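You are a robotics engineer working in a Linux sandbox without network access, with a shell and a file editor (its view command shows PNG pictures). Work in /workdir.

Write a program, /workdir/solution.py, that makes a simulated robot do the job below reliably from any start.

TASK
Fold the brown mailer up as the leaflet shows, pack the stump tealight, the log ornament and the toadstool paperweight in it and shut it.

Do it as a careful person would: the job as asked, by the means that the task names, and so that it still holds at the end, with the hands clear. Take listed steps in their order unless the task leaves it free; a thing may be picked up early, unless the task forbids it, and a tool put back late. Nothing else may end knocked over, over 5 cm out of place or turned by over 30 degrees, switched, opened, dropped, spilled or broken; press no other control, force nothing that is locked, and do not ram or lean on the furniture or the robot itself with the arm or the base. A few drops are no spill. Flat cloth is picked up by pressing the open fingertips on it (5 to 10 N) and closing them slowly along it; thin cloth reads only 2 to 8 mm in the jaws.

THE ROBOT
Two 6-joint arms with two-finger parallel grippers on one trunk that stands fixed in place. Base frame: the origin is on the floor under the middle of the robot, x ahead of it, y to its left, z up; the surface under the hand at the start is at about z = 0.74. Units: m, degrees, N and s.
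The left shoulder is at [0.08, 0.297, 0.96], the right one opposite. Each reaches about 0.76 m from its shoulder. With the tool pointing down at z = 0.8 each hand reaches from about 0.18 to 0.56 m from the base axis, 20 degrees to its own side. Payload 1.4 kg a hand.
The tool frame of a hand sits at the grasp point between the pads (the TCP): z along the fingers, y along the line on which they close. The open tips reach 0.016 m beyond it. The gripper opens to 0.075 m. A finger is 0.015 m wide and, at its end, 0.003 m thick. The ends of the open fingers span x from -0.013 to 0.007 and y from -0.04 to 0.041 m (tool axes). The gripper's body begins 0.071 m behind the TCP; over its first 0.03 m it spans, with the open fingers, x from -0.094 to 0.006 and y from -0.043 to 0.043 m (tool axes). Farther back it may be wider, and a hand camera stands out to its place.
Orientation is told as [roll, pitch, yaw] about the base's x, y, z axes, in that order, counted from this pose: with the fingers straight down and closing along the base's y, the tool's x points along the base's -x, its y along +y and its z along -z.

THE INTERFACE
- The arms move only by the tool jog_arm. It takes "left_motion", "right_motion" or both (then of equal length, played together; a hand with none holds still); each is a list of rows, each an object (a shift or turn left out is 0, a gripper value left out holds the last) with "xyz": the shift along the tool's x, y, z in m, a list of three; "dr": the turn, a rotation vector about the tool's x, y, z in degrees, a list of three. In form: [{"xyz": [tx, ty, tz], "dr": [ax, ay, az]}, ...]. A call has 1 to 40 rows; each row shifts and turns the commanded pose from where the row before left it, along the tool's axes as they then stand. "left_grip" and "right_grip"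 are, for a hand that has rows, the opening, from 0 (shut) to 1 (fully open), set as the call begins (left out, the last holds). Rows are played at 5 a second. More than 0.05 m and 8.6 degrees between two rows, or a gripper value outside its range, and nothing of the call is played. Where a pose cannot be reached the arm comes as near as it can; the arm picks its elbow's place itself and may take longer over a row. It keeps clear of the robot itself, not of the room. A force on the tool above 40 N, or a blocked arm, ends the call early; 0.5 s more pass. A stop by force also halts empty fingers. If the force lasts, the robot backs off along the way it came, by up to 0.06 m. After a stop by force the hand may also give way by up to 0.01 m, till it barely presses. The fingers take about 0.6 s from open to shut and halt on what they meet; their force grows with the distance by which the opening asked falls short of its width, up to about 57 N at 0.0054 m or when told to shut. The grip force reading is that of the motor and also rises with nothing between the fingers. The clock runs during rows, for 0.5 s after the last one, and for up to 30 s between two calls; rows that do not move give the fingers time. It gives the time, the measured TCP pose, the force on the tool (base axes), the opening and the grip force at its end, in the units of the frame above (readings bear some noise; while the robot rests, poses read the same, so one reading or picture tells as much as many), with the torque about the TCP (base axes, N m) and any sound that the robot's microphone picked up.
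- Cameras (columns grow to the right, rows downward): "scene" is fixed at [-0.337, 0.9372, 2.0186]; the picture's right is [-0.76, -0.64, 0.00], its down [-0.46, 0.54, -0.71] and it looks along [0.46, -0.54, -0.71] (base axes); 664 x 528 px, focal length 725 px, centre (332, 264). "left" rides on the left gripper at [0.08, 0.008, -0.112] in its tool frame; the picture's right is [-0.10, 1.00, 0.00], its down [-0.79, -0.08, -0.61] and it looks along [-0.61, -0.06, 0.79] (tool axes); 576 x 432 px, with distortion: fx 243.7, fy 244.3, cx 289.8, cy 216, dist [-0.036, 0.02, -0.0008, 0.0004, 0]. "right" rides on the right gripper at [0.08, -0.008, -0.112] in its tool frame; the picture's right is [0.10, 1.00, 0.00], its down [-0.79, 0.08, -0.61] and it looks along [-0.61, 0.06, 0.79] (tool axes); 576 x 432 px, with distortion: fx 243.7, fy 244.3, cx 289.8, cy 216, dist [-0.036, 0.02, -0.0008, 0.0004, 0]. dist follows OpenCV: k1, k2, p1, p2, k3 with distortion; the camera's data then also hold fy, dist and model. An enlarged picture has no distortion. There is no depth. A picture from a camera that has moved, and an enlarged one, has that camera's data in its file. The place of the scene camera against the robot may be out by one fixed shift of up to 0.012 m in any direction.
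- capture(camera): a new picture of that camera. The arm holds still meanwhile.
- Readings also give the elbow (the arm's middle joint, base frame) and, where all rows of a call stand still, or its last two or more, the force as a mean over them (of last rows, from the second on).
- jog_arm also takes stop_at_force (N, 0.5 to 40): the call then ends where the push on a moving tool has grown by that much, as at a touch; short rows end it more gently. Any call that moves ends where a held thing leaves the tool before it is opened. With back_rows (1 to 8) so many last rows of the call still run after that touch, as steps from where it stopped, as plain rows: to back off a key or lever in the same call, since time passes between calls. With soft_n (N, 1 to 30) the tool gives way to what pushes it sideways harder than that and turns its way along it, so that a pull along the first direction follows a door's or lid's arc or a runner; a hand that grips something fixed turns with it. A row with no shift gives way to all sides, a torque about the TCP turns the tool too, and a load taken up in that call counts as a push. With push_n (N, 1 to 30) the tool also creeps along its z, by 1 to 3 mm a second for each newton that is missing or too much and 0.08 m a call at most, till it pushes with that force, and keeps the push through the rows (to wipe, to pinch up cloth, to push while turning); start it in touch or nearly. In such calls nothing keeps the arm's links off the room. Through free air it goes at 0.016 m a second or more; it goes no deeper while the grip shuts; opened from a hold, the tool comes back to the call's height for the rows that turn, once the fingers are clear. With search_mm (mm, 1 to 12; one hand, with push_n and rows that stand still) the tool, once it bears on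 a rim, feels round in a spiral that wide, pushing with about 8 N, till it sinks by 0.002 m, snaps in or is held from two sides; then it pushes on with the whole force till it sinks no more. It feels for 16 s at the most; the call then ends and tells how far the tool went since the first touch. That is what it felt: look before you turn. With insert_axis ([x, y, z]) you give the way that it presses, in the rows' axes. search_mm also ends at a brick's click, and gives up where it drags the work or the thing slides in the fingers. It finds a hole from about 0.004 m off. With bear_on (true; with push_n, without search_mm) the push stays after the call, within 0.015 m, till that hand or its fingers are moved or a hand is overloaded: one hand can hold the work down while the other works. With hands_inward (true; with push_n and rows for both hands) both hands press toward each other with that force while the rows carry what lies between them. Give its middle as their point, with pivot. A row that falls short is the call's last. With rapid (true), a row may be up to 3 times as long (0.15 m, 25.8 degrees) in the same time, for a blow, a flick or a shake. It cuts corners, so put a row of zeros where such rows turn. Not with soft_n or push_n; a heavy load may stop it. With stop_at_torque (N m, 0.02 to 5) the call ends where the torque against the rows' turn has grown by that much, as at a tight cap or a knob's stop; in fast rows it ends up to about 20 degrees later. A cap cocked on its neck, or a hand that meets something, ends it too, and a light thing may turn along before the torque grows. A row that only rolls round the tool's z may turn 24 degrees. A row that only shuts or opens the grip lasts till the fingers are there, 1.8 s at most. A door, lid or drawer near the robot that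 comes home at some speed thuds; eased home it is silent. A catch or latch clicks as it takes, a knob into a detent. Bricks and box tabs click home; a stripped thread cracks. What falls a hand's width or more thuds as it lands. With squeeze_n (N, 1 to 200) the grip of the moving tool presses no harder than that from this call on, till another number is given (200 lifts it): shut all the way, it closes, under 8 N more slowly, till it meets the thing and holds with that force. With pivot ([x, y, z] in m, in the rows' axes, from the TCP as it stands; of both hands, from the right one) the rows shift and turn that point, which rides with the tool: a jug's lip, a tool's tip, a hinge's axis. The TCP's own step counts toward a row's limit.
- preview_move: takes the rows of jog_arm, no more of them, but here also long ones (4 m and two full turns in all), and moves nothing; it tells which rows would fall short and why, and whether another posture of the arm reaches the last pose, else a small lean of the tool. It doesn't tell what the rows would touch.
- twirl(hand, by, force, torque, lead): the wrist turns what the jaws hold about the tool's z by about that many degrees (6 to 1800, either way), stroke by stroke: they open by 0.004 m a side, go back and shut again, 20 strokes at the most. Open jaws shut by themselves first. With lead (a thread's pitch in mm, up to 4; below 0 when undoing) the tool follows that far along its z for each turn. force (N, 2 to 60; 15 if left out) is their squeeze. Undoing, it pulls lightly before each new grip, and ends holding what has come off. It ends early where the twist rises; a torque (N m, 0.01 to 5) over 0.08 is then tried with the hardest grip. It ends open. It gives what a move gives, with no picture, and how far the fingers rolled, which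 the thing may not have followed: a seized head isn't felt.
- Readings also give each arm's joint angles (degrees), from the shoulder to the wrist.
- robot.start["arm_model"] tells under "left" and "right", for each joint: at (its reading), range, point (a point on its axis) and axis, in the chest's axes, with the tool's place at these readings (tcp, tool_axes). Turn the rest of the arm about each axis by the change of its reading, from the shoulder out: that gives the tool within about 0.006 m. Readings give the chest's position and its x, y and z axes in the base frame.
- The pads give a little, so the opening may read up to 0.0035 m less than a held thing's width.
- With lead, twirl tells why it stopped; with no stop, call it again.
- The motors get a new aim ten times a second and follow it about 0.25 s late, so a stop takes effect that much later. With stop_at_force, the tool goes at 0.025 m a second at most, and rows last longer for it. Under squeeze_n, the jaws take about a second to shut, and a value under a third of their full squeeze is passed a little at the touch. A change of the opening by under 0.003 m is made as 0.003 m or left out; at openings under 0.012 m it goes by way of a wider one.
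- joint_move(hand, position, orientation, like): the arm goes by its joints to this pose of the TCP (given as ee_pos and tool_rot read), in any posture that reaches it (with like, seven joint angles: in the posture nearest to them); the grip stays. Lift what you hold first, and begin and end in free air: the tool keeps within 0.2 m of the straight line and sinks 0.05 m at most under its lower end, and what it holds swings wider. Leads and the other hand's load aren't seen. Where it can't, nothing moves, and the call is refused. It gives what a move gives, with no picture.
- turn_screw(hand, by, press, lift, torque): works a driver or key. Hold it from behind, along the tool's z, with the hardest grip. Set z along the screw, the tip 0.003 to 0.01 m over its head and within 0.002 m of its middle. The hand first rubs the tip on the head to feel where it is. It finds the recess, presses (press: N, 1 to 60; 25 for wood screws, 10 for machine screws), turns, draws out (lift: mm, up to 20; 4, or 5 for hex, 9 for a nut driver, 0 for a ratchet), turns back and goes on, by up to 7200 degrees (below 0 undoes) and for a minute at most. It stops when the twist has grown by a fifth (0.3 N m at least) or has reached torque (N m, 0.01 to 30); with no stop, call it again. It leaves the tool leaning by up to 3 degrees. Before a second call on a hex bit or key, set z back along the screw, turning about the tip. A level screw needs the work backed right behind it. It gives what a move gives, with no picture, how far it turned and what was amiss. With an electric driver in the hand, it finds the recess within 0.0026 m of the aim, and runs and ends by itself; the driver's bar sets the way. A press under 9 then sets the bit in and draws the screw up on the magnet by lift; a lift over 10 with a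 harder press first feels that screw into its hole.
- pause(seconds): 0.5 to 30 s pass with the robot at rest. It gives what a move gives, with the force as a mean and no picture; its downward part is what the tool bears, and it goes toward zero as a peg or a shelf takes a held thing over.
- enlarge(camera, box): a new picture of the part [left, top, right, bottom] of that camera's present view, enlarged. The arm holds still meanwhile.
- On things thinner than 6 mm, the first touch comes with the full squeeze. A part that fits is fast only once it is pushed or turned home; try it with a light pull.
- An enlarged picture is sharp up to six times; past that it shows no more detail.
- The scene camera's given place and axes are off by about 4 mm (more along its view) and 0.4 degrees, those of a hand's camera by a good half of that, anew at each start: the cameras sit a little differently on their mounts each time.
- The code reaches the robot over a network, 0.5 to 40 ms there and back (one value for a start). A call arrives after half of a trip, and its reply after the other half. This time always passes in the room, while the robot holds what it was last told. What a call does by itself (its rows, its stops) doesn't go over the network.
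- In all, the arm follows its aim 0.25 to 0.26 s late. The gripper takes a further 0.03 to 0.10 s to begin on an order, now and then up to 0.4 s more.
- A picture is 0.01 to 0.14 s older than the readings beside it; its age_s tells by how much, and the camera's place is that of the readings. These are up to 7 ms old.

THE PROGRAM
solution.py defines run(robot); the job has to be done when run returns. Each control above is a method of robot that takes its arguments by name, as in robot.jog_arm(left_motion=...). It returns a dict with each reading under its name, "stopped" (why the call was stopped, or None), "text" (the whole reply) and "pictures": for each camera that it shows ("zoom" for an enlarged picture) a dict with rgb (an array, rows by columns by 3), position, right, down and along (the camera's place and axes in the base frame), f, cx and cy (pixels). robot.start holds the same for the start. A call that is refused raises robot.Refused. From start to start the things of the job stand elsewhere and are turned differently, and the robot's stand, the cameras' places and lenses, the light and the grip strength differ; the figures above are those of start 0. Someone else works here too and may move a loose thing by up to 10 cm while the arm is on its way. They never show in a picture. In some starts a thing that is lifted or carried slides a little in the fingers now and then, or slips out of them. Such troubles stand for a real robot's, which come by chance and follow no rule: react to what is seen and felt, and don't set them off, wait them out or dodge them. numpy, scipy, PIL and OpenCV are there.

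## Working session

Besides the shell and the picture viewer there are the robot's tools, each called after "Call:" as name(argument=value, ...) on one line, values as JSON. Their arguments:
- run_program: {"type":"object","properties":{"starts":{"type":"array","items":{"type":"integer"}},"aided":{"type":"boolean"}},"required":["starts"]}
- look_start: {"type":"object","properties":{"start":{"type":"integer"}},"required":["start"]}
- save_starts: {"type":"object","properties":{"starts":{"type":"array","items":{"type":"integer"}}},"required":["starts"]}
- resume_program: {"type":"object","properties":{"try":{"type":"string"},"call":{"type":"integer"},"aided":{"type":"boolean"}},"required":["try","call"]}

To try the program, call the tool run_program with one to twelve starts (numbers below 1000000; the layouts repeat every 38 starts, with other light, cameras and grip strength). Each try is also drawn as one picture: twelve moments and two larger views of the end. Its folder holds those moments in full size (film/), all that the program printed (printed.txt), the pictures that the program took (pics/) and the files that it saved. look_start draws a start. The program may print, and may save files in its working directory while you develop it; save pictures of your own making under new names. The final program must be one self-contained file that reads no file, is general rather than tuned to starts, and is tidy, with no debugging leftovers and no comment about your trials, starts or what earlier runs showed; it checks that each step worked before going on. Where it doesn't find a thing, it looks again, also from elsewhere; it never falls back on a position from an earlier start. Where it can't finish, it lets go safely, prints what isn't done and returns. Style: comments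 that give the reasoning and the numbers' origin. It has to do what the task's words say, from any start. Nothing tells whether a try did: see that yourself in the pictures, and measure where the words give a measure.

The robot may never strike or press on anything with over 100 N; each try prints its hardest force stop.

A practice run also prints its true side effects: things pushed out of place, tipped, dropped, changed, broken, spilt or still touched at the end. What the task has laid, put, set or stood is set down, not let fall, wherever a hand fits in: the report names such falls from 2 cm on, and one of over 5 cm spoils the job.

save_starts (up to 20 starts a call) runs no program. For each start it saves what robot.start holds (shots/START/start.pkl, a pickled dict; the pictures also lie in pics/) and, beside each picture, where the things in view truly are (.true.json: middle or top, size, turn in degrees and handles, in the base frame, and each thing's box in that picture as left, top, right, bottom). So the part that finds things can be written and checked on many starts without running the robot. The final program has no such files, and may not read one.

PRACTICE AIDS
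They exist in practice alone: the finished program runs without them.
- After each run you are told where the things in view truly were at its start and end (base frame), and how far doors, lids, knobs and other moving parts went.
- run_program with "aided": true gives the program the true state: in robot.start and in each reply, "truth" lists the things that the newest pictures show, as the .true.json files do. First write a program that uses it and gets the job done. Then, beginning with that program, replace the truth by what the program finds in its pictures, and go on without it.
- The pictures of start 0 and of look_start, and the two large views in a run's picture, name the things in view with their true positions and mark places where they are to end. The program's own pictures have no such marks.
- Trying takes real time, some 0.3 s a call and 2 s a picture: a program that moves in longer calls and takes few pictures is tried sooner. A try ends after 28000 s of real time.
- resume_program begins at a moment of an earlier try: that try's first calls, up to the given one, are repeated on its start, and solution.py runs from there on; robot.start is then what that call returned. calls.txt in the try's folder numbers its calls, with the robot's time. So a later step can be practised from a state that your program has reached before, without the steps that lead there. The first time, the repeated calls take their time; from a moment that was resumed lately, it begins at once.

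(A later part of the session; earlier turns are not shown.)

```bash
cd /workdir && cat src/c_vision.py
```

```text
# -------------------------------------------------------------------- pictures

class View:
    """One picture with its camera's data."""

    def __init__(self, name, picture, reply):
        self.name, self.rgb = name, picture['rgb']
        self.height, self.width = self.rgb.shape[:2]
        self.focal = np.array([picture['f'], picture.get('fy', picture['f'])])
        self.centre = np.array([picture['cx'], picture['cy']])
        self.distortion = picture.get('dist', (0, 0, 0, 0))
        self.position = np.array(picture['position']) * 1000
        U, _, V = np.linalg.svd(np.stack([picture['right'], picture['down'], picture['along']], 1))
        self.axes = U @ V
        # Card is brown. Red less blue is linear in the light, so it places an edge without bias;
        # their ratio ignores shadows, so it tells regions apart.
        colour = self.rgb.astype(np.float32)
        self.warmth = colour[..., 0] - colour[..., 2]
        smooth = cv2.GaussianBlur(colour, (0, 0), 1.5) + 4
        self.hue = np.log(smooth[..., 0] / smooth[..., 2])
        self.hidden = np.zeros((self.height, self.width), np.uint8)
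        if name != 'scene':
            self.tool = p, R = tool_reading(reply, name)
            for piece in fingers(reply[name + '_width'] * 1000):
                self.hide(piece @ R.T + p, self.position, self.axes, 4)

    def redness(self):
        """About 0 for card, wood and grey, and well above for the toadstool's cap."""
        colour = np.log(cv2.GaussianBlur(self.rgb.astype(np.float32), (0, 0), 1) + 4)
        return colour[..., 0] + colour[..., 2] - 2 * colour[..., 1]

    def pixels(self, local):
        """Pixels of points given in the camera's axes."""
        depth = np.maximum(local[..., 2], 10)
        x, y = local[..., 0] / depth, local[..., 1] / depth
        k1, k2, p1, p2 = self.distortion[:4]
        r2 = np.minimum(x * x + y * y, 4)
        gain = 1 + k1 * r2 + k2 * r2 * r2
        bent = [x * gain + 2 * p1 * x * y + p2 * (r2 + 2 * x * x), y * gain + p1 * (r2 + 2 * y * y) + 2 * p2 * x * y]
        return np.stack(bent, -1) * self.focal + self.centre

    def hide(self, piece, c, R, margin):
        """Mark the pixels that a convex piece covers, widened by a margin in mm."""
        local = (piece - c) @ R
        if local[:, 2].max() > 10:
            hull = cv2.convexHull(self.pixels(local).clip(-9000, 9000).astype(np.int32))
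            cv2.fillConvexPoly(self.hidden, hull, 1)
            cv2.polylines(self.hidden, [hull], True, 1, 1 + int(2 * margin * self.focal[0] / max(local[:, 2].max(), 100)))

    def shows(self, uv):
        """Which pixels lie in the picture and are not covered by the robot."""
        inside = (uv > 3).all(-1) & (uv[..., 0] < self.width - 4) & (uv[..., 1] < self.height - 4)
        return inside & (self.lookup(self.hidden, uv) == 0)

    def lookup(self, image, uv):
        return image[(uv[..., 1] + .5).astype(int).clip(0, self.height - 1),
                     (uv[..., 0] + .5).astype(int).clip(0, self.width - 1)]


def card_hits(placed, c, points, skip):
    """Along the rays from c through the points (at 1), the nearest hit on a panel other than skip."""
    nearest = np.full(len(points), np.inf)
    for name, (R, t, _) in placed.items():
        eye, rays = (c - t) @ R, (points - c) @ R
        with np.errstate(divide='ignore', invalid='ignore'):
            reach = -eye[2] / rays[:, 2]
        outline = PANELS[name][3]
        spot = eye[:2] + np.nan_to_num(reach, posinf=0, neginf=0)[:, None] * rays[:, :2]
        hit = (reach > 0) & (skip != name) & (spot > outline.min(0)).all(1) & (spot < outline.max(0)).all(1)
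        hit[hit] = within(outline, spot[hit])
        nearest[hit] = np.minimum(nearest[hit], reach[hit])
    return nearest


class Outline:
    """The mailer's edges as a view should show them, given the terms x."""

    def __init__(self, belief, view, x):
        c, axes, camera_twists = belief.camera(view, x)
        placed = belief.panels(x)
        points, normals, tangents, names = [], [], [], []
        for name, (R, t, _) in placed.items():
            p, n = EDGES[name]
            facing = UP * np.sign((c - t) @ R[:, 2])        # take the rim of the face that is seen
            points.append((p + facing * CARD / 2) @ R.T + t)
            normals.append(n @ R.T)
            tangents.append(np.cross(n, UP) @ R.T)
            names += [name] * len(p)
        points, normals, tangents = map(np.concatenate, (points, normals, tangents))
        names = np.array(names)
        local = (points - c) @ axes
        uv = view.pixels(local)
        seen = view.shows(uv) & (local[:, 2] > 20)
        behind = np.full(len(points), np.inf)
        behind[seen] = card_hits(placed, c, points[seen] + 1.5 * normals[seen], names[seen])
        gap = (behind - 1) * np.linalg.norm(local, axis=1)
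        seen &= gap > -1
        points, normals, tangents, local = points[seen], normals[seen], tangents[seen], local[seen]
        self.uv, self.names = uv[seen], names[seen]
        self.on_card = np.isfinite(behind[seen])
        self.along = unit(view.pixels(local + tangents @ axes) - self.uv)
        self.out = self.along @ [[0, -1], [1, 0]]
        self.out *= np.sign(((view.pixels(local + normals @ axes) - self.uv) * self.out).sum(1))[:, None]
        # Where the dark cut face is turned to the camera, the picture darkens outward whatever lies behind.
        self.either_way = self.on_card & ((unit(c - points) * normals).sum(1) < .25)
        # Pixels by which each point moves for a unit of each term.
        self.shift = np.zeros((len(points), 2, len(x)))
        for k in (0, 1):
            slope = np.stack([view.pixels(local + .5 * a)[:, k] - view.pixels(local - .5 * a)[:, k] for a in axes], 1)
            wrench = np.c_[np.cross(points, slope), slope]
            for name, (*_, twists) in placed.items():
                mine = self.names == name
                self.shift[mine, k] = wrench[mine] @ (twists - camera_twists).T
        self.slope = np.einsum('ik,ikn->in', self.out, self.shift)

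    def spread(self, P):
        """How far the edges may lie from their expected place, in pixels."""
        return np.sqrt(((self.slope @ P) * self.slope).sum(1))

    def search(self, view, reach):
        """Offsets of the edges found across the outline within reach pixels, and their weights."""
        image = cv2.GaussianBlur(view.warmth, (0, 0), max(.7, reach / 10))
        steps = np.arange(-reach, reach + .1, .5)
        spots = self.uv[:, None] + self.out[:, None] * steps[None, :, None]
        profile = sum(map_coordinates(image, (spots + k * self.along[:, None]).T[::-1], order=1, mode='nearest').T
                      for k in (-1.5, 0, 1.5))
        drop = -gaussian_filter1d(profile, 1.2, axis=1, order=1)
        drop[self.either_way] = abs(drop[self.either_way])
        rows = np.arange(len(drop))
        best = np.argmax(drop * np.exp(-.5 * (steps / reach) ** 2), 1).clip(1, len(steps) - 2)
        before, peak, after = (drop[rows, best + k] for k in (-1, 0, 1))
        offset = steps[best] + .5 * np.clip(.5 * (before - after) / np.minimum(before - 2 * peak + after, -1e-6), -1, 1)
        strong = max(np.percentile(peak, 70), 1e-3) * np.where(self.on_card, .4, .8)
        return offset, np.clip(peak / strong, 0, 1) ** 2


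def lock_on(belief, view, x, rng):
    """Find the outline roughly: try guesses drawn from the belief and narrow down on the best."""
    P = belief.P
    for _ in range(8):
        outline = Outline(belief, view, x)
        free = np.flatnonzero(~outline.on_card)[::2]
        if len(free) < 15:
            break
        band = np.percentile(outline.spread(P), 70)
        if band < 2:
            break
        values, vectors = np.linalg.eigh(P)
        guesses = rng.standard_normal((1200, len(x))) @ (vectors * np.sqrt(values.clip(0))).T
        guesses[0] = 0
        uv = outline.uv[free] + (guesses @ outline.shift[free].reshape(-1, len(x)).T).reshape(len(guesses), -1, 2)
        step = outline.out[free] * np.clip(band / 2, 3, 14)
        contrast = view.lookup(view.hue, uv - step) - view.lookup(view.hue, uv + step)
        score = (np.clip(contrast / .6, -1, 1) * view.shows(uv)).sum(1)
        best = guesses[np.argsort(-score)[:40]]
        # Keep only what moves the outline, so that unseen terms stay at their means.
        J = outline.slope[free]
        gain = np.linalg.solve(np.linalg.inv(belief.P) + J.T @ J / len(free) * 25, J.T @ J / len(free) * 25)
        x = belief.x + gain @ (x + best[:10].mean(0) - belief.x)
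        P = .6 * np.cov(best.T) + .12 * P
    return x


def fit_outline(belief, view, x, reaches):
    """Iterated Kalman update on the outline's edges. Returns the terms, their covariance, the
    outline and for each of its points how well the picture bears it out (0 to 1)."""
    prior = np.linalg.inv(belief.P)
    for reach in reaches:
        outline = Outline(belief, view, x)
        if len(outline.uv) < 20:
            return None
        offset, strength = outline.search(view, reach)
        J, step = outline.slope, np.zeros(len(x))
        tolerance = max(.7, reach / 5)
        for _ in range(6):
            support = strength / (1 + ((offset - J @ step) / (1.5 * tolerance)) ** 2) ** 2
            weight = support / (1.2 * tolerance) ** 2
            information = prior + J.T @ (J * weight[:, None])
            step = np.linalg.solve(information, J.T @ (weight * offset) + prior @ (belief.x - x))
        x = x + step
    return x, np.linalg.inv(information), outline, support


def table_map(belief, view, image, grid, z=TABLE):
    """An image as it falls on a level plane, sampled at the grid's (x, y), and where it is seen."""
    c, R, _ = belief.camera(view, belief.x)
    local = (np.dstack([grid, np.full(grid.shape[:2], z)]) - c) @ R
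    uv = view.pixels(local).astype(np.float32)
    return cv2.remap(image, uv[..., 0], uv[..., 1], cv2.INTER_LINEAR), view.shows(uv) & (local[..., 2] > 20)


def find_blank(belief, view):
    """The flat blank's (x, y, yaw) and the share of its outline that the view bears out."""
    cell, half = 4., 72
    grid = np.stack(np.meshgrid(np.arange(-100, 960, cell), np.arange(-640, 680, cell), indexing='ij'), -1)
    hue, seen = table_map(belief, view, view.hue, grid, TABLE + CARD)
    points, normals = (np.concatenate([edges[k] for edges in EDGES.values()])[:, :2] for k in (0, 1))
    free = ~np.any([within(panel[3], points + 8 * normals) for panel in PANELS.values()], 0)
    points, normals = points[free][::2], normals[free][::2]
    # Contrast across the outline for 24 directions, so that trying a place is a sum of shifted maps.
    contrast = []
    for direction in range(0, 360, 15):
        dx, dy = round(2 * cos(direction)), round(2 * sin(direction))
        inner, outer = (np.roll(hue, (s * dx, s * dy), (0, 1)) for s in (1, -1))
        contrast.append(np.clip((inner - outer) / .6, -1, 1) * seen)
    rows, columns = hue.shape[0] - 2 * half, hue.shape[1] - 2 * half
    best = (-1, None)
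    for yaw in range(-180, 180, 3):
        R = rz(yaw)[:2, :2]
        corners = np.round(points @ R.T / cell).astype(int) + half
        turned = normals @ R.T
        directions = np.round(np.degrees(np.arctan2(turned[:, 1], turned[:, 0])) / 15).astype(int) % 24
        score = sum(contrast[d][i:i + rows, j:j + columns] for (i, j), d in zip(corners.clip(0, 2 * half), directions))
        i, j = np.unravel_index(score.argmax(), score.shape)
        best = max(best, (score[i, j] / len(points), (*grid[i + half, j + half], yaw)))
    return best[1], best[0]


# ----------------------------------------------------------------- silhouettes

CELL = 5.
GRID = np.stack(np.meshgrid(np.arange(100, 950, CELL), np.arange(-750, 750, CELL), indexing='ij'), -1)
HUE_STEP = .72      # from the table to the card; a colour cast shifts both alike


def disc(radius):
    cells = np.arange(-(radius // CELL), radius // CELL + 1) * CELL
    return (np.hypot(*np.meshgrid(cells, cells)) <= radius).astype(np.uint8)


def climb(score, x, steps):
    """The nearest maximum of score, by trying each of the steps either way, ever smaller."""
    best = score(x)
    for scale in (8, 4, 2, 1):
        for _ in range(12):
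            before = best
            for step in np.r_[steps, -steps]:
                trial = score(x + scale * step)
                if trial > best:
                    best, x = trial, x + scale * step
            if best == before:
                break
    return x


def laid(points, place):
    """Points of a thing's own frame in the base frame, for the thing at (x, y, yaw) on the table."""
    return points @ rz(place[2]).T + (*place[:2], TABLE)


def card_outlines(place, angles):
    return [laid(PANELS[name][3] @ R[:, :2].T + t, place) for name, (R, t) in fold(angles).items()]


def card_points(place, angles):
    return laid(np.concatenate([FACES[name] @ R.T + t for name, (R, t) in fold(angles).items()]), place)


class Sight:
    """A view read by regions. Unlike edges, these lead back from far off and tell a flap that
    stands from one that lies; so regions serve to find and to check, and edges to measure."""

    def __init__(self, belief, view, card_hue, table=None):
        self.view = view
        self.eye, self.axes, _ = belief.camera(view, belief.x)
        # The tone is 0 for the table and 1 for card. The grey robot and the white leaflet lie between
        # and count neither way; nor does what lies off the table, where floor and wall look like card.
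        self.tone = 1 + (view.hue - card_hue) / HUE_STEP
        self.valid = view.hidden == 0
        if table is not None:
            self.valid &= self.mask([table]) > 0
        self.evidence = (np.interp(self.tone, (.2, .35, .5, .7), (-1, 0, 0, 1)) * self.valid).astype(np.float32)

    def pixels(self, points):
        return self.view.pixels((points - self.eye) @ self.axes)

    def mask(self, outlines, convex=False):
        mask = np.zeros_like(self.view.hidden)
        for outline in outlines:
            corners = (16 * self.pixels(outline)).clip(-1e6, 1e6).astype(np.int32)
            cv2.fillPoly(mask, [cv2.convexHull(corners) if convex else corners], 1, shift=4)
        return mask

    def scale(self, point):
        """mm per pixel at a point."""
        return np.linalg.norm(point - self.eye) / self.view.focal[0]

    def cover(self, outlines, convex=False):
        """The pixels of card less those of table that the outlines cover."""
        mask = self.mask(outlines, convex)
        return cv2.mean(self.evidence, mask)[0] * cv2.countNonZero(mask)

    def on_grid(self, image, z=0):
        """An image as it falls on the cells of GRID at this height, and which cells it shows from above 25 degrees."""
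        points = np.dstack([GRID, np.full(GRID.shape[:2], TABLE + z)])
        uv = self.pixels(points)
        seen = self.view.shows(uv) & ((points - self.eye) @ self.axes[:, 2] > 20) & (unit(self.eye - points)[..., 2] > sin(25))
        return self.view.lookup(image, uv), seen


def card_hue(belief, view):
    """The card's hue in a view that the belief fits; the upper part, as an arm may cover some of it."""
    sight = Sight(belief, view, 0)
    card = sight.mask(card_outlines(belief.x[belief.at['mailer']], belief.angles())) > 0
    return np.percentile(view.hue[card & sight.valid], 70) - .01


def map_table(sights, place):
    """From views of the blank at place: the table top's outline, and for each y of GRID the x at which
    the free top ends, at the leaflet's foot or else at the wall."""
    bare = np.zeros(GRID.shape[:2], np.uint8)
    for sight in sights:
        tone, seen = sight.on_grid(sight.tone)
        bare |= seen & (tone < .2)
    bare = cv2.morphologyEx(bare, cv2.MORPH_OPEN, disc(10))
    blank = np.zeros_like(bare)
    for outline in card_outlines(place, {}):
        cv2.fillPoly(blank, [np.round((outline[:, :2] - GRID[0, 0]) / CELL)[:, ::-1].astype(np.int32)], 1)
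    # Close the holes that the blank and the things leave; other blue things in the room stay apart.
    labels = cv2.connectedComponents(cv2.morphologyEx(bare | blank, cv2.MORPH_CLOSE, disc(45), borderValue=0))[1]
    top = labels == np.median(labels[blank > 0])
    corners = cv2.convexHull(GRID[top & (bare > 0)].astype(np.float32))[:, 0]
    outline = np.pad(rim(corners.astype(float), 20)[0], ((0, 0), (0, 1)), constant_values=TABLE)
    return outline, np.where(~top & (GRID[..., 0] > 520), GRID[..., 0], GRID[-1, 0, 0]).min(0)


def find_things(sight, mailer):
    """name: (quality, (x, y, yaw)) for the things that a view shows on the table beside the mailer's outlines."""
    view = sight.view
    known = sight.valid & (cv2.dilate(sight.mask(mailer), np.ones((7, 7))) == 0)
    sight.evidence = sight.evidence * known
    # Each thing fills a disc of 8 mm radius, and none reaches a ring of 50 mm.
    evidence, seen = sight.on_grid(sight.evidence, 10)
    core, around = (cv2.filter2D(evidence * seen, -1, kernel / kernel.sum()) for kernel in (disc(8), disc(55) - np.pad(disc(45), 2)))
    promise = np.where((core > .5) & (around < -.3), core - around, 0)
    found = {}
    for _ in range(8):
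        if promise.max() == 0:
            break
        spot = GRID[np.unravel_index(promise.argmax(), promise.shape)]
        promise[np.linalg.norm(GRID - spot, axis=-1) < 40] = 0
        fits = {name: fit_thing(sight, known, name, spot) for name in SHAPES}
        name = max(fits, key=lambda name: fits[name][0])
        if name != LOG and fits[name][0] > 0:       # the two round ones differ by their colour
            inside = sight.mask([laid(SHAPES[name], fits[name][1])], True) > 0
            name = TOADSTOOL if np.median(view.redness()[inside]) > .35 else STUMP
        if fits[name][0] > found.get(name, (.55,))[0]:
            found[name] = fits[name]
    return found


def fit_thing(sight, known, name, spot):
    """How well a thing's silhouette stands out from the table near spot (1 at best), and its place."""
    def cover(place):
        return sight.cover([laid(SHAPES[name], place)], True)
    place = max((np.r_[spot, yaw] for yaw in range(0, 180 if name == LOG else 1, 20)), key=cover)
    place = climb(cover, place, np.diag([.8, .8, 1.5])[:3 if name == LOG else 2])
    inside = sight.mask([laid(SHAPES[name], place)], True)
    width = 2 * round(8 / sight.scale(np.r_[spot, TABLE])) + 1
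    border = (cv2.dilate(inside, np.ones((width, width))) > inside) & known
    if sight.view.shows(sight.pixels(laid(SHAPES[name], place))).mean() < .8 or not border.any():
        return 0, place
    return (sight.evidence[inside > 0].mean() - sight.evidence[border].mean()) / 2, place
```

Call:
run_program(starts=[22,25,26,20,5,3,8,15,29,0], aided=true)

```text
start 22: the program ran to its end; ended at 492 s after 321 calls; force stops 0; side effects: none; picture: runs/056_start22/film.png
truly, at the start (base frame, m): brown mailer middle [0.407, 0.004, 0.741], turned -101.0 degrees; stump tealight middle [0.324, 0.222, 0.75], turned 47.0 degrees; brown mailer inside top [0.411, 0.003, 0.743], turned -101.0 degrees; log ornament middle [0.447, 0.277, 0.75], turned -112.0 degrees; toadstool paperweight middle [0.598, -0.297, 0.75], turned -25.0 degrees; brown mailer left front ear middle [0.348, 0.131, 0.741], turned to -0.0 degrees (shut 90.0, open 0.0); brown mailer right front ear middle [0.304, -0.092, 0.741], turned to -0.0 degrees (shut 90.0, open 0.0); brown mailer front wall middle [0.325, 0.02, 0.741], turned to 0.0 degrees (shut 90.0, open 0.0); brown mailer left outer wall middle [0.43, 0.125, 0.741], turned to -0.0 degrees (shut 90.0, open 0.0); brown mailer left wall top middle [0.437, 0.157, 0.741], turned to 0.0 degrees (shut 90.0, open 0.0); brown mailer left inner wall middle [0.443, 0.189, 0.741], turned to 0.0 degrees (shut 90.0, open 0.0); brown mailer right outer wall middle [0.383, -0.117, 0.741], turned to -0.0 degrees (shut 90.0, open 0.0); brown mailer right wall top middle [0.377, -0.149, 0.741], turned to 0.0 degrees (shut 90.0, open 0.0); brown mailer right inner wall middle [0.371, -0.181, 0.741], turned to 0.0 degrees (shut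 90.0, open 0.0); brown mailer left back ear middle [0.509, 0.1, 0.741], turned to 0.0 degrees (shut 90.0, open 0.0); brown mailer right back ear middle [0.466, -0.123, 0.741], turned to 0.0 degrees (shut 90.0, open 0.0)
truly, at the end (base frame, m): brown mailer middle [0.383, -0.03, 0.741], turned -83.0 degrees; stump tealight middle [0.506, 0.317, 0.75], turned 47.0 degrees; brown mailer inside top [0.387, -0.029, 0.743], turned -83.0 degrees; log ornament middle [0.408, 0.336, 0.75], turned -111.0 degrees; toadstool paperweight middle [0.598, -0.297, 0.75], turned -25.0 degrees; brown mailer left inner wall middle [0.364, 0.119, 0.813], turned to 27.9 degrees (shut 90.0, open 0.0); brown mailer left wall top middle [0.366, 0.109, 0.783], turned to 5.0 degrees (shut 90.0, open 0.0); brown mailer left lid wing middle [0.451, 0.083, 0.85], turned to 0.1 degrees (shut 90.0, open 0.0); brown mailer right wall top middle [0.399, -0.16, 0.79], turned to 51.5 degrees (shut 90.0, open 0.0); brown mailer right inner wall middle [0.396, -0.134, 0.808], turned to 48.0 degrees (shut 90.0, open 0.0); brown mailer left outer wall middle [0.369, 0.085, 0.761], turned to 41.4 degrees (shut 90.0, open 0.0); brown mailer left front ear middle [0.339, 0.056, 0.772], turned to 88.5 degrees (shut 90.0, open 0.0); brown mailer left back ear middle [0.409, 0.065, 0.774], turned to 88.7 degrees (shut 90.0, open 0.0); brown mailer right outer wall middle [0.397, -0.141, 0.764], turned to 49.6 degrees (shut 90.0, open 0.0); brown mailer right front ear middle [0.362, -0.123, 0.772], turned to 89.0 degrees (shut 90.0, open 0.0); brown mailer right lid wing middle [0.478, -0.122, 0.85], turned to -1.4 degrees (shut 90.0, open 0.0)
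truly, parts that move: brown mailer left front ear turns from 90 (shut) to 0 (open) degrees: -0 at the start, -42.5 to 172 on the way, 88.5 at the end; brown mailer right front ear turns from 90 (shut) to 0 (open) degrees: -0 at the start, -42.5 to 172 on the way, 89 at the end; brown mailer front wall turns from 90 (shut) to 0 (open) degrees: 0 at the start, -0.1 to 151.2 on the way, 84.7 at the end; brown mailer left outer wall turns from 90 (shut) to 0 (open) degrees: -0 at the start, -0 to 93.6 on the way, 41.4 at the end; brown mailer left wall top turns from 90 (shut) to 0 (open) degrees: 0 at the start, 0 to 17.2 on the way, 5 at the end; brown mailer left inner wall turns from 90 (shut) to 0 (open) degrees: 0 at the start, 0 to 60.8 on the way, 27.9 at the end; brown mailer right outer wall turns from 90 (shut) to 0 (open) degrees: -0 at the start, -0.3 to 95 on the way, 49.6 at the end; brown mailer right wall top turns from 90 (shut) to 0 (open) degrees: 0 at the start, 0 to 90.3 on the way, 51.5 at the end
FAILED find room for the log ornament

start 25: the program ran to its end; ended at 644 s after 461 calls; force stops 1, the hardest at 40 N; side effects: none; picture: runs/056_start25/film.png
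truly, at the start (base frame, m): brown mailer middle [0.375, 0.024, 0.741], turned -74.0 degrees; stump tealight middle [0.395, 0.351, 0.75], turned 171.0 degrees; brown mailer inside top [0.379, 0.025, 0.743], turned -74.0 degrees; log ornament middle [0.594, 0.3, 0.75], turned 91.0 degrees; toadstool paperweight middle [0.539, -0.203, 0.75], turned -149.0 degrees; brown mailer left inner wall middle [0.325, 0.205, 0.741], turned to 0.0 degrees (shut 90.0, open 0.0); brown mailer left wall top middle [0.333, 0.174, 0.741], turned to 0.0 degrees (shut 90.0, open 0.0); brown mailer left outer wall middle [0.342, 0.142, 0.741], turned to -0.0 degrees (shut 90.0, open 0.0); brown mailer left back ear middle [0.424, 0.155, 0.741], turned to 0.0 degrees (shut 90.0, open 0.0); brown mailer left front ear middle [0.265, 0.111, 0.741], turned to -0.0 degrees (shut 90.0, open 0.0); brown mailer left lid wing middle [0.507, 0.168, 0.741], turned to 0.0 degrees (shut 90.0, open 0.0); brown mailer back wall middle [0.456, 0.046, 0.741], turned to -0.0 degrees (shut 90.0, open 0.0); brown mailer lid middle [0.534, 0.068, 0.741], turned to -0.0 degrees (shut 90.0, open 0.0); brown mailer front wall middle [0.295, 0.002, 0.741], turned to -0.0 degrees (shut 90.0, open 0.0); resin scale middle [0.38, -0.72, 0.887], turned -90.0 degrees; brown mailer tuck flap middle [0.61, 0.089, 0.741], turned to -0.0 degrees (shut 90.0, open 0.0)
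truly, at the end (base frame, m): brown mailer middle [0.29, -0.203, 0.793], turned -34.0 degrees; stump tealight middle [0.395, 0.351, 0.75], turned 171.0 degrees; brown mailer inside top [0.292, -0.201, 0.789], turned -34.0 degrees; log ornament middle [0.594, 0.3, 0.75], turned 91.0 degrees; toadstool paperweight middle [0.462, -0.343, 0.75], turned -150.0 degrees; brown mailer right front ear middle [0.376, -0.238, 0.835], turned to 88.3 degrees (shut 90.0, open 0.0); brown mailer front wall middle [0.296, -0.195, 0.856], turned to 83.1 degrees (shut 90.0, open 0.0); brown mailer right outer wall middle [0.395, -0.248, 0.8], turned to 50.3 degrees (shut 90.0, open 0.0); brown mailer right inner wall middle [0.415, -0.21, 0.814], turned to 70.0 degrees (shut 90.0, open 0.0); brown mailer right back ear middle [0.392, -0.217, 0.765], turned to 84.2 degrees (shut 90.0, open 0.0); brown mailer left front ear middle [0.226, -0.137, 0.835], turned to 87.9 degrees (shut 90.0, open 0.0); brown mailer back wall middle [0.316, -0.164, 0.741], turned to 71.8 degrees (shut 90.0, open 0.0); brown mailer left outer wall middle [0.205, -0.123, 0.799], turned to 41.2 degrees (shut 90.0, open 0.0); brown mailer right lid wing middle [0.448, -0.154, 0.742], turned to 1.0 degrees (shut 90.0, open 0.0); brown mailer left back ear middle [0.24, -0.115, 0.765], turned to 87.6 degrees (shut 90.0, open 0.0); brown mailer lid middle [0.362, -0.097, 0.742], turned to 0.0 degrees (shut 90.0, open 0.0)
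truly, parts that move: brown mailer left inner wall turns from 90 (shut) to 0 (open) degrees: 0 at the start, 0 to 58.5 on the way, 26.8 at the end; brown mailer left wall top turns from 90 (shut) to 0 (open) degrees: 0 at the start, 0 to 18.8 on the way, 5.4 at the end; brown mailer left outer wall turns from 90 (shut) to 0 (open) degrees: -0 at the start, -0 to 93.6 on the way, 41.2 at the end; brown mailer left back ear turns from 90 (shut) to 0 (open) degrees: 0 at the start, -58.1 to 172 on the way, 87.6 at the end; brown mailer left front ear turns from 90 (shut) to 0 (open) degrees: -0 at the start, -33 to 172 on the way, 87.9 at the end; brown mailer left lid wing turns from 90 (shut) to 0 (open) degrees: 0 at the start, 0 to 0.3 on the way, 0.2 at the end; brown mailer back wall turns from 90 (shut) to 0 (open) degrees: -0 at the start, -0 to 155.1 on the way, 71.8 at the end; brown mailer lid turns from 90 (shut) to 0 (open) degrees: -0 at the start, -14.1 to 1.2 on the way, 0 at the end
FAILED move the mailer to where both arms reach it

start 26: the program ran to its end; ended at 628 s after 430 calls; force stops 0; side effects: none; picture: runs/056_start26/film.png
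truly, at the start (base frame, m): brown mailer middle [0.385, 0.05, 0.741], turned -97.0 degrees; stump tealight middle [0.339, 0.505, 0.75], turned -36.0 degrees; brown mailer inside top [0.389, 0.05, 0.743], turned -97.0 degrees; log ornament middle [0.329, 0.342, 0.75], turned -90.0 degrees; toadstool paperweight middle [0.46, -0.2, 0.75], turned 174.0 degrees; resin scale middle [0.43, -0.67, 0.887], turned -90.0 degrees; brown mailer left front ear middle [0.317, 0.172, 0.741], turned to -0.0 degrees (shut 90.0, open 0.0); brown mailer left inner wall middle [0.407, 0.237, 0.741], turned to 0.0 degrees (shut 90.0, open 0.0); brown mailer left wall top middle [0.403, 0.205, 0.741], turned to 0.0 degrees (shut 90.0, open 0.0); brown mailer left outer wall middle [0.399, 0.172, 0.741], turned to -0.0 degrees (shut 90.0, open 0.0); brown mailer front wall middle [0.302, 0.06, 0.741], turned to 0.0 degrees (shut 90.0, open 0.0); brown mailer left back ear middle [0.48, 0.153, 0.741], turned to 0.0 degrees (shut 90.0, open 0.0); brown mailer right inner wall middle [0.363, -0.137, 0.741], turned to 0.0 degrees (shut 90.0, open 0.0); brown mailer right wall top middle [0.367, -0.105, 0.741], turned to 0.0 degrees (shut 90.0, open 0.0); brown mailer back wall middle [0.468, 0.04, 0.741], turned to -0.0 degrees (shut 90.0, open 0.0); brown mailer left lid wing middle [0.562, 0.134, 0.741], turned to 0.0 degrees (shut 90.0, open 0.0)
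truly, at the end (base frame, m): brown mailer middle [0.319, 0.103, 0.741], turned -144.0 degrees; log ornament middle [0.329, 0.342, 0.75], turned -90.0 degrees; toadstool paperweight middle [0.462, -0.358, 0.75], turned 174.0 degrees; brown mailer left inner wall middle [0.412, 0.172, 0.812], turned to 62.5 degrees (shut 90.0, open 0.0); brown mailer left front ear middle [0.374, 0.182, 0.77], turned to 87.8 degrees (shut 90.0, open 0.0); brown mailer right lid wing middle [0.269, -0.003, 0.853], turned to -1.2 degrees (shut 90.0, open 0.0); brown mailer left wall top middle [0.428, 0.183, 0.788], turned to 24.5 degrees (shut 90.0, open 0.0); brown mailer front wall middle [0.287, 0.147, 0.771], turned to 89.3 degrees (shut 90.0, open 0.0); brown mailer left outer wall middle [0.411, 0.17, 0.763], turned to 46.8 degrees (shut 90.0, open 0.0); brown mailer left lid wing middle [0.435, 0.12, 0.853], turned to -0.0 degrees (shut 90.0, open 0.0); brown mailer left back ear middle [0.411, 0.133, 0.77], turned to 85.9 degrees (shut 90.0, open 0.0); brown mailer tuck flap middle [0.352, 0.058, 0.931], turned to 0.5 degrees (shut 90.0, open 0.0); brown mailer lid middle [0.352, 0.058, 0.853], turned to 0.4 degrees (shut 90.0, open 0.0); brown mailer right wall top middle [0.246, 0.05, 0.8], turned to 93.2 degrees (shut 90.0, open 0.0); brown mailer back wall middle [0.351, 0.059, 0.771], turned to 88.9 degrees (shut 90.0, open 0.0); brown mailer right outer wall middle [0.244, 0.048, 0.771], turned to 89.5 degrees (shut 90.0, open 0.0)
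truly, parts that move: brown mailer left front ear turns from 90 (shut) to 0 (open) degrees: -0 at the start, -36.7 to 172 on the way, 87.8 at the end; brown mailer left inner wall turns from 90 (shut) to 0 (open) degrees: 0 at the start, 0 to 100.2 on the way, 62.5 at the end; brown mailer left wall top turns from 90 (shut) to 0 (open) degrees: 0 at the start, 0 to 98.9 on the way, 24.5 at the end; brown mailer left outer wall turns from 90 (shut) to 0 (open) degrees: -0 at the start, -0 to 94.4 on the way, 46.8 at the end; brown mailer front wall turns from 90 (shut) to 0 (open) degrees: 0 at the start, 0 to 149.6 on the way, 89.3 at the end; brown mailer left back ear turns from 90 (shut) to 0 (open) degrees: 0 at the start, -48.6 to 172 on the way, 85.9 at the end; brown mailer right inner wall turns from 90 (shut) to 0 (open) degrees: 0 at the start, 0 to 110.6 on the way, 85.9 at the end; brown mailer right wall top turns from 90 (shut) to 0 (open) degrees: 0 at the start, 0 to 95 on the way, 93.2 at the end
FAILED move the mailer to where both arms reach it

start 20: the program ran to its end; ended at 366 s after 271 calls; force stops 0; side effects: none; picture: runs/056_start20/film.png
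truly, at the start (base frame, m): brown mailer middle [0.405, 0.087, 0.741], turned -84.0 degrees; stump tealight middle [0.617, 0.336, 0.75], turned -89.0 degrees; brown mailer inside top [0.409, 0.088, 0.743], turned -84.0 degrees; log ornament middle [0.492, 0.313, 0.75], turned 100.0 degrees; toadstool paperweight middle [0.406, -0.281, 0.75], turned 74.0 degrees; brown mailer right front ear middle [0.336, -0.035, 0.741], turned to -0.0 degrees (shut 90.0, open 0.0); brown mailer left front ear middle [0.311, 0.191, 0.741], turned to -0.0 degrees (shut 90.0, open 0.0); brown mailer left outer wall middle [0.391, 0.21, 0.741], turned to -0.0 degrees (shut 90.0, open 0.0); brown mailer left wall top middle [0.388, 0.242, 0.741], turned to 0.0 degrees (shut 90.0, open 0.0); brown mailer left inner wall middle [0.384, 0.274, 0.741], turned to 0.0 degrees (shut 90.0, open 0.0); brown mailer front wall middle [0.322, 0.078, 0.741], turned to 0.0 degrees (shut 90.0, open 0.0); brown mailer right outer wall middle [0.418, -0.035, 0.741], turned to -0.0 degrees (shut 90.0, open 0.0); brown mailer right wall top middle [0.422, -0.068, 0.741], turned to 0.0 degrees (shut 90.0, open 0.0); brown mailer left back ear middle [0.474, 0.209, 0.741], turned to 0.0 degrees (shut 90.0, open 0.0); brown mailer right inner wall middle [0.425, -0.1, 0.741], turned to 0.0 degrees (shut 90.0, open 0.0); brown mailer back wall middle [0.488, 0.096, 0.741], turned to -0.0 degrees (shut 90.0, open 0.0)
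truly, at the end (base frame, m): brown mailer middle [0.395, -0.062, 0.741], turned -5.0 degrees; stump tealight middle [0.617, 0.336, 0.75], turned -89.0 degrees; log ornament middle [0.492, 0.353, 0.75], turned 100.0 degrees; toadstool paperweight middle [0.408, -0.366, 0.75], turned 74.0 degrees; brown mailer tuck flap middle [0.404, 0.04, 0.925], turned to 0.8 degrees (shut 90.0, open 0.0); brown mailer left lid wing middle [0.299, 0.028, 0.85], turned to 0.2 degrees (shut 90.0, open 0.0); brown mailer lid middle [0.402, 0.02, 0.849], turned to -0.7 degrees (shut 90.0, open 0.0); brown mailer left back ear middle [0.289, 0.016, 0.767], turned to -19.5 degrees (shut 90.0, open 0.0); brown mailer front wall middle [0.39, -0.128, 0.768], turned to 66.6 degrees (shut 90.0, open 0.0); brown mailer back wall middle [0.401, -0.001, 0.77], turned to 75.6 degrees (shut 90.0, open 0.0); brown mailer right lid wing middle [0.506, 0.011, 0.85], turned to 0.2 degrees (shut 90.0, open 0.0); brown mailer left front ear middle [0.277, -0.123, 0.765], turned to -12.7 degrees (shut 90.0, open 0.0); brown mailer right front ear middle [0.502, -0.142, 0.765], turned to -12.7 degrees (shut 90.0, open 0.0); brown mailer right back ear middle [0.513, -0.004, 0.767], turned to -19.5 degrees (shut 90.0, open 0.0); brown mailer left outer wall middle [0.273, -0.052, 0.742], turned to 0.1 degrees (shut 90.0, open 0.0); brown mailer left wall top middle [0.24, -0.049, 0.742], turned to 0.0 degrees (shut 90.0, open 0.0)
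truly, parts that move: brown mailer right front ear turns from 90 (shut) to 0 (open) degrees: -0 at the start, -31 to -0 on the way, -12.7 at the end; brown mailer left front ear turns from 90 (shut) to 0 (open) degrees: -0 at the start, -31 to 0.1 on the way, -12.7 at the end; brown mailer left outer wall turns from 90 (shut) to 0 (open) degrees: -0 at the start, -0 to 4.3 on the way, 0.1 at the end; brown mailer left wall top turns from 90 (shut) to 0 (open) degrees: 0 at the start, 0 to 0 on the way, 0 at the end; brown mailer left inner wall turns from 90 (shut) to 0 (open) degrees: 0 at the start, 0 to 0 on the way, 0 at the end; brown mailer front wall turns from 90 (shut) to 0 (open) degrees: 0 at the start, 0 to 148.1 on the way, 66.6 at the end; brown mailer right outer wall turns from 90 (shut) to 0 (open) degrees: -0 at the start, -0 to 0.5 on the way, 0 at the end; brown mailer right wall top turns from 90 (shut) to 0 (open) degrees: 0 at the start, -0.1 to 0 on the way, -0.1 at the end
FAILED move the mailer to where both arms reach it

start 5: the program ran to its end; ended at 447 s after 301 calls; force stops 0; side effects: none; picture: runs/056_start5/film.png
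truly, at the start (base frame, m): brown mailer middle [0.431, 0.027, 0.741], turned -107.0 degrees; stump tealight middle [0.391, 0.279, 0.75], turned -1.0 degrees; brown mailer inside top [0.435, 0.026, 0.743], turned -107.0 degrees; log ornament middle [0.63, 0.201, 0.75], turned -147.0 degrees; toadstool paperweight middle [0.419, -0.331, 0.75], turned -12.0 degrees; brown mailer right inner wall middle [0.375, -0.152, 0.741], turned to 0.0 degrees (shut 90.0, open 0.0); brown mailer right front ear middle [0.319, -0.057, 0.741], turned to -0.0 degrees (shut 90.0, open 0.0); brown mailer right wall top middle [0.385, -0.121, 0.741], turned to 0.0 degrees (shut 90.0, open 0.0); brown mailer right outer wall middle [0.395, -0.09, 0.741], turned to -0.0 degrees (shut 90.0, open 0.0); brown mailer right back ear middle [0.476, -0.106, 0.741], turned to 0.0 degrees (shut 90.0, open 0.0); brown mailer front wall middle [0.352, 0.052, 0.741], turned to 0.0 degrees (shut 90.0, open 0.0); brown mailer back wall middle [0.511, 0.002, 0.741], turned to -0.0 degrees (shut 90.0, open 0.0); brown mailer right lid wing middle [0.559, -0.121, 0.741], turned to 0.0 degrees (shut 90.0, open 0.0); brown mailer left front ear middle [0.387, 0.16, 0.741], turned to -0.0 degrees (shut 90.0, open 0.0); brown mailer lid middle [0.589, -0.022, 0.741], turned to -0.0 degrees (shut 90.0, open 0.0); brown mailer left outer wall middle [0.468, 0.145, 0.741], turned to -0.0 degrees (shut 90.0, open 0.0)
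truly, at the end (base frame, m): brown mailer middle [0.34, -0.194, 0.741], turned -45.0 degrees; brown mailer inside top [0.343, -0.191, 0.743], turned -45.0 degrees; log ornament middle [0.536, 0.305, 0.75], turned -146.0 degrees; toadstool paperweight middle [0.514, -0.326, 0.75], turned -12.0 degrees; brown mailer right inner wall middle [0.415, -0.268, 0.807], turned to 46.8 degrees (shut 90.0, open 0.0); brown mailer front wall middle [0.298, -0.236, 0.77], turned to 79.1 degrees (shut 90.0, open 0.0); brown mailer right front ear middle [0.379, -0.284, 0.774], turned to 86.6 degrees (shut 90.0, open 0.0); brown mailer lid middle [0.396, -0.138, 0.85], turned to -1.9 degrees (shut 90.0, open 0.0); brown mailer tuck flap middle [0.409, -0.125, 0.926], turned to 0.1 degrees (shut 90.0, open 0.0); brown mailer right lid wing middle [0.469, -0.211, 0.851], turned to -1.4 degrees (shut 90.0, open 0.0); brown mailer right wall top middle [0.433, -0.286, 0.79], turned to 53.8 degrees (shut 90.0, open 0.0); brown mailer right back ear middle [0.432, -0.233, 0.774], turned to 84.0 degrees (shut 90.0, open 0.0); brown mailer right outer wall middle [0.42, -0.273, 0.764], turned to 49.3 degrees (shut 90.0, open 0.0); brown mailer back wall middle [0.383, -0.151, 0.771], turned to 78.3 degrees (shut 90.0, open 0.0); brown mailer left front ear middle [0.251, -0.155, 0.774], turned to 88.2 degrees (shut 90.0, open 0.0); brown mailer left lid wing middle [0.323, -0.065, 0.851], turned to 0.1 degrees (shut 90.0, open 0.0)
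truly, parts that move: brown mailer right inner wall turns from 90 (shut) to 0 (open) degrees: 0 at the start, 0 to 94.3 on the way, 46.8 at the end; brown mailer right front ear turns from 90 (shut) to 0 (open) degrees: -0 at the start, -23.9 to 172 on the way, 86.6 at the end; brown mailer right wall top turns from 90 (shut) to 0 (open) degrees: 0 at the start, 0 to 95.4 on the way, 53.8 at the end; brown mailer right outer wall turns from 90 (shut) to 0 (open) degrees: -0 at the start, -0.1 to 95 on the way, 49.3 at the end; brown mailer right back ear turns from 90 (shut) to 0 (open) degrees: 0 at the start, -61.1 to 164.6 on the way, 84 at the end; brown mailer front wall turns from 90 (shut) to 0 (open) degrees: 0 at the start, -0.1 to 146 on the way, 79.1 at the end; brown mailer back wall turns from 90 (shut) to 0 (open) degrees: -0 at the start, -0 to 156 on the way, 78.3 at the end; brown mailer right lid wing turns from 90 (shut) to 0 (open) degrees: 0 at the start, -1.5 to 10.1 on the way, -1.4 at the end
FAILED find room for the stump tealight

start 3: the program ran to its end; ended at 637 s after 464 calls; force stops 0; side effects: none; picture: runs/056_start3/film.png
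truly, at the start (base frame, m): brown mailer middle [0.379, -0.12, 0.741], turned -118.0 degrees; stump tealight middle [0.267, 0.058, 0.75], turned 12.0 degrees; brown mailer inside top [0.383, -0.122, 0.743], turned -118.0 degrees; log ornament middle [0.314, 0.325, 0.75], turned 37.0 degrees; toadstool paperweight middle [0.33, -0.46, 0.75], turned -46.0 degrees; brown mailer left front ear middle [0.361, 0.019, 0.741], turned to -0.0 degrees (shut 90.0, open 0.0); brown mailer right outer wall middle [0.321, -0.228, 0.741], turned to -0.0 degrees (shut 90.0, open 0.0); brown mailer right back ear middle [0.398, -0.259, 0.741], turned to 0.0 degrees (shut 90.0, open 0.0); brown mailer right wall top middle [0.306, -0.257, 0.741], turned to 0.0 degrees (shut 90.0, open 0.0); brown mailer right inner wall middle [0.29, -0.286, 0.741], turned to 0.0 degrees (shut 90.0, open 0.0); brown mailer back wall middle [0.453, -0.16, 0.741], turned to -0.0 degrees (shut 90.0, open 0.0); brown mailer left wall top middle [0.453, 0.017, 0.741], turned to 0.0 degrees (shut 90.0, open 0.0); brown mailer left outer wall middle [0.437, -0.012, 0.741], turned to -0.0 degrees (shut 90.0, open 0.0); brown mailer left inner wall middle [0.468, 0.046, 0.741], turned to 0.0 degrees (shut 90.0, open 0.0); brown mailer right front ear middle [0.253, -0.181, 0.741], turned to -0.0 degrees (shut 90.0, open 0.0); brown mailer front wall middle [0.306, -0.081, 0.741], turned to 0.0 degrees (shut 90.0, open 0.0)
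truly, at the end (base frame, m): brown mailer middle [0.431, 0.034, 0.741], turned -92.0 degrees; stump tealight middle [0.421, 0.341, 0.75], turned 12.0 degrees; log ornament middle [0.314, 0.325, 0.75], turned 37.0 degrees; toadstool paperweight middle [0.33, -0.46, 0.75], turned -46.0 degrees; brown mailer left inner wall middle [0.437, 0.184, 0.813], turned to 28.1 degrees (shut 90.0, open 0.0); brown mailer right inner wall middle [0.426, -0.078, 0.809], turned to 72.3 degrees (shut 90.0, open 0.0); brown mailer right wall top middle [0.425, -0.1, 0.789], turned to 23.1 degrees (shut 90.0, open 0.0); brown mailer left wall top middle [0.437, 0.174, 0.782], turned to 5.2 degrees (shut 90.0, open 0.0); brown mailer right lid wing middle [0.499, -0.073, 0.852], turned to -1.3 degrees (shut 90.0, open 0.0); brown mailer left lid wing middle [0.507, 0.134, 0.852], turned to 0.2 degrees (shut 90.0, open 0.0); brown mailer right outer wall middle [0.426, -0.08, 0.763], turned to 47.7 degrees (shut 90.0, open 0.0); brown mailer left front ear middle [0.401, 0.126, 0.772], turned to 88.2 degrees (shut 90.0, open 0.0); brown mailer right front ear middle [0.393, -0.055, 0.772], turned to 88.9 degrees (shut 90.0, open 0.0); brown mailer left outer wall middle [0.436, 0.149, 0.761], turned to 40.5 degrees (shut 90.0, open 0.0); brown mailer right back ear middle [0.462, -0.06, 0.773], turned to 84.6 degrees (shut 90.0, open 0.0); brown mailer left back ear middle [0.469, 0.122, 0.773], turned to 89.6 degrees (shut 90.0, open 0.0)
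truly, parts that move: brown mailer left front ear turns from 90 (shut) to 0 (open) degrees: -0 at the start, -40.6 to 172 on the way, 88.2 at the end; brown mailer right outer wall turns from 90 (shut) to 0 (open) degrees: -0 at the start, -0 to 92.5 on the way, 47.7 at the end; brown mailer right back ear turns from 90 (shut) to 0 (open) degrees: 0 at the start, -69.3 to 165.4 on the way, 84.6 at the end; brown mailer right wall top turns from 90 (shut) to 0 (open) degrees: 0 at the start, -13.1 to 97.5 on the way, 23.1 at the end; brown mailer right inner wall turns from 90 (shut) to 0 (open) degrees: 0 at the start, -0.5 to 126.2 on the way, 72.3 at the end; brown mailer back wall turns from 90 (shut) to 0 (open) degrees: -0 at the start, -0 to 158.8 on the way, 82.3 at the end; brown mailer left wall top turns from 90 (shut) to 0 (open) degrees: 0 at the start, 0 to 17.8 on the way, 5.2 at the end; brown mailer left outer wall turns from 90 (shut) to 0 (open) degrees: -0 at the start, -0 to 93.8 on the way, 40.5 at the end
FAILED move the mailer to where both arms reach it

start 8: the program ran to its end; ended at 147 s after 165 calls; force stops 0; side effects: none; picture: runs/056_start8/film.png
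truly, at the start (base frame, m): brown mailer middle [0.365, 0.035, 0.741], turned -84.0 degrees; stump tealight middle [0.314, 0.386, 0.75], turned 125.0 degrees; brown mailer inside top [0.369, 0.035, 0.743], turned -84.0 degrees; log ornament middle [0.247, 0.288, 0.75], turned 57.0 degrees; toadstool paperweight middle [0.338, -0.29, 0.75], turned -94.0 degrees; brown mailer right front ear middle [0.295, -0.087, 0.741], turned to -0.0 degrees (shut 90.0, open 0.0); brown mailer front wall middle [0.282, 0.026, 0.741], turned to 0.0 degrees (shut 90.0, open 0.0); brown mailer right outer wall middle [0.377, -0.088, 0.741], turned to -0.0 degrees (shut 90.0, open 0.0); brown mailer right wall top middle [0.381, -0.12, 0.741], turned to 0.0 degrees (shut 90.0, open 0.0); brown mailer right inner wall middle [0.384, -0.152, 0.741], turned to 0.0 degrees (shut 90.0, open 0.0); brown mailer left front ear middle [0.271, 0.139, 0.741], turned to -0.0 degrees (shut 90.0, open 0.0); brown mailer left wall top middle [0.349, 0.19, 0.741], turned to 0.0 degrees (shut 90.0, open 0.0); brown mailer left inner wall middle [0.345, 0.222, 0.741], turned to 0.0 degrees (shut 90.0, open 0.0); brown mailer left outer wall middle [0.352, 0.157, 0.741], turned to -0.0 degrees (shut 90.0, open 0.0); brown mailer right back ear middle [0.458, -0.07, 0.741], turned to 0.0 degrees (shut 90.0, open 0.0); brown mailer back wall middle [0.448, 0.043, 0.741], turned to -0.0 degrees (shut 90.0, open 0.0)
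truly, at the end (base frame, m): brown mailer middle [0.365, 0.035, 0.741], turned -84.0 degrees; stump tealight middle [0.314, 0.386, 0.75], turned 125.0 degrees; brown mailer inside top [0.369, 0.035, 0.743], turned -84.0 degrees; log ornament middle [0.247, 0.288, 0.75], turned 57.0 degrees; toadstool paperweight middle [0.38, -0.359, 0.75], turned -94.0 degrees; brown mailer left inner wall middle [0.345, 0.222, 0.741], turned to 0.0 degrees (shut 90.0, open 0.0); brown mailer right inner wall middle [0.384, -0.152, 0.741], turned to 0.0 degrees (shut 90.0, open 0.0); brown mailer left wall top middle [0.349, 0.19, 0.741], turned to 0.0 degrees (shut 90.0, open 0.0); brown mailer right wall top middle [0.381, -0.12, 0.741], turned to 0.0 degrees (shut 90.0, open 0.0); brown mailer left outer wall middle [0.352, 0.157, 0.741], turned to -0.0 degrees (shut 90.0, open 0.0); brown mailer right front ear middle [0.295, -0.087, 0.741], turned to -0.0 degrees (shut 90.0, open 0.0); brown mailer right outer wall middle [0.377, -0.088, 0.741], turned to -0.0 degrees (shut 90.0, open 0.0); brown mailer left front ear middle [0.271, 0.139, 0.741], turned to -0.0 degrees (shut 90.0, open 0.0); brown mailer left back ear middle [0.435, 0.156, 0.741], turned to 0.0 degrees (shut 90.0, open 0.0); brown mailer right back ear middle [0.458, -0.07, 0.741], turned to 0.0 degrees (shut 90.0, open 0.0); brown mailer left lid wing middle [0.519, 0.155, 0.741], turned to 0.0 degrees (shut 90.0, open 0.0)
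truly, parts that move: brown mailer right front ear turns from 90 (shut) to 0 (open) degrees: -0 at the start, -0 to -0 on the way, -0 at the end; brown mailer front wall turns from 90 (shut) to 0 (open) degrees: 0 at the start, 0 to 0 on the way, 0 at the end; brown mailer right outer wall turns from 90 (shut) to 0 (open) degrees: -0 at the start, -0 to -0 on the way, -0 at the end; brown mailer right wall top turns from 90 (shut) to 0 (open) degrees: 0 at the start, 0 to 0 on the way, 0 at the end; brown mailer right inner wall turns from 90 (shut) to 0 (open) degrees: 0 at the start, 0 to 0 on the way, 0 at the end; brown mailer left front ear turns from 90 (shut) to 0 (open) degrees: -0 at the start, -0 to -0 on the way, -0 at the end; brown mailer left wall top turns from 90 (shut) to 0 (open) degrees: 0 at the start, 0 to 0 on the way, 0 at the end; brown mailer left inner wall turns from 90 (shut) to 0 (open) degrees: 0 at the start, 0 to 0 on the way, 0 at the end
FAILED move the mailer to where both arms reach it

start 15: the program ran to its end; ended at 349 s after 283 calls; force stops 0; side effects: none; picture: runs/056_start15/film.png
truly, at the start (base frame, m): brown mailer middle [0.475, 0.193, 0.741], turned -102.0 degrees; stump tealight middle [0.489, 0.47, 0.75], turned -13.0 degrees; brown mailer inside top [0.479, 0.192, 0.743], turned -102.0 degrees; log ornament middle [0.513, 0.558, 0.75], turned 96.0 degrees; toadstool paperweight middle [0.595, -0.112, 0.75], turned 138.0 degrees; brown mailer right front ear middle [0.371, 0.099, 0.741], turned to -0.0 degrees (shut 90.0, open 0.0); brown mailer right inner wall middle [0.436, 0.009, 0.741], turned to 0.0 degrees (shut 90.0, open 0.0); brown mailer right wall top middle [0.442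, 0.04, 0.741], turned to 0.0 degrees (shut 90.0, open 0.0); brown mailer right outer wall middle [0.449, 0.073, 0.741], turned to -0.0 degrees (shut 90.0, open 0.0); brown mailer left front ear middle [0.418, 0.321, 0.741], turned to -0.0 degrees (shut 90.0, open 0.0); brown mailer front wall middle [0.393, 0.21, 0.741], turned to 0.0 degrees (shut 90.0, open 0.0); brown mailer right back ear middle [0.531, 0.065, 0.741], turned to 0.0 degrees (shut 90.0, open 0.0); brown mailer left inner wall middle [0.514, 0.377, 0.741], turned to 0.0 degrees (shut 90.0, open 0.0); brown mailer left wall top middle [0.507, 0.345, 0.741], turned to 0.0 degrees (shut 90.0, open 0.0); brown mailer left outer wall middle [0.5, 0.313, 0.741], turned to -0.0 degrees (shut 90.0, open 0.0); brown mailer back wall middle [0.557, 0.175, 0.741], turned to -0.0 degrees (shut 90.0, open 0.0)
truly, at the end (base frame, m): brown mailer middle [0.434, 0.018, 0.742], turned -179.0 degrees; stump tealight middle [0.489, 0.47, 0.75], turned -13.0 degrees; brown mailer inside top [0.434, 0.014, 0.743], turned -179.0 degrees; log ornament middle [0.513, 0.558, 0.75], turned 96.0 degrees; toadstool paperweight middle [0.545, -0.308, 0.75], turned 137.0 degrees; brown mailer tuck flap middle [0.435, -0.099, 0.92], turned to 0.6 degrees (shut 90.0, open 0.0); brown mailer lid middle [0.435, -0.073, 0.847], turned to -0.6 degrees (shut 90.0, open 0.0); brown mailer right lid wing middle [0.331, -0.074, 0.847], turned to 0.3 degrees (shut 90.0, open 0.0); brown mailer left lid wing middle [0.538, -0.072, 0.847], turned to 0.1 degrees (shut 90.0, open 0.0); brown mailer back wall middle [0.434, -0.046, 0.77], turned to 71.0 degrees (shut 90.0, open 0.0); brown mailer front wall middle [0.433, 0.076, 0.77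], turned to 81.7 degrees (shut 90.0, open 0.0); brown mailer right back ear middle [0.322, -0.052, 0.766], turned to -15.2 degrees (shut 90.0, open 0.0); brown mailer right front ear middle [0.32, 0.08, 0.769], turned to -12.4 degrees (shut 90.0, open 0.0); brown mailer left front ear middle [0.546, 0.082, 0.769], turned to -12.4 degrees (shut 90.0, open 0.0); brown mailer left back ear middle [0.548, -0.049, 0.767], turned to -10.8 degrees (shut 90.0, open 0.0); brown mailer right outer wall middle [0.311, 0.016, 0.741], turned to -0.1 degrees (shut 90.0, open 0.0)
truly, parts that move: brown mailer right front ear turns from 90 (shut) to 0 (open) degrees: -0 at the start, -30.2 to 0.3 on the way, -12.4 at the end; brown mailer right inner wall turns from 90 (shut) to 0 (open) degrees: 0 at the start, 0 to 0 on the way, -0 at the end; brown mailer right wall top turns from 90 (shut) to 0 (open) degrees: 0 at the start, 0 to 0 on the way, -0 at the end; brown mailer right outer wall turns from 90 (shut) to 0 (open) degrees: -0 at the start, -0.2 to 4.2 on the way, -0.1 at the end; brown mailer left front ear turns from 90 (shut) to 0 (open) degrees: -0 at the start, -30.2 to 0.1 on the way, -12.4 at the end; brown mailer front wall turns from 90 (shut) to 0 (open) degrees: 0 at the start, -0.1 to 148 on the way, 81.7 at the end; brown mailer right back ear turns from 90 (shut) to 0 (open) degrees: 0 at the start, -36.2 to 0.4 on the way, -15.2 at the end; brown mailer left inner wall turns from 90 (shut) to 0 (open) degrees: 0 at the start, 0 to 0 on the way, 0 at the end
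FAILED move the mailer to where both arms reach it

start 29: the program ran to its end; ended at 487 s after 349 calls; force stops 0; side effects: mailer on the floor; picture: runs/056_start29/film.png
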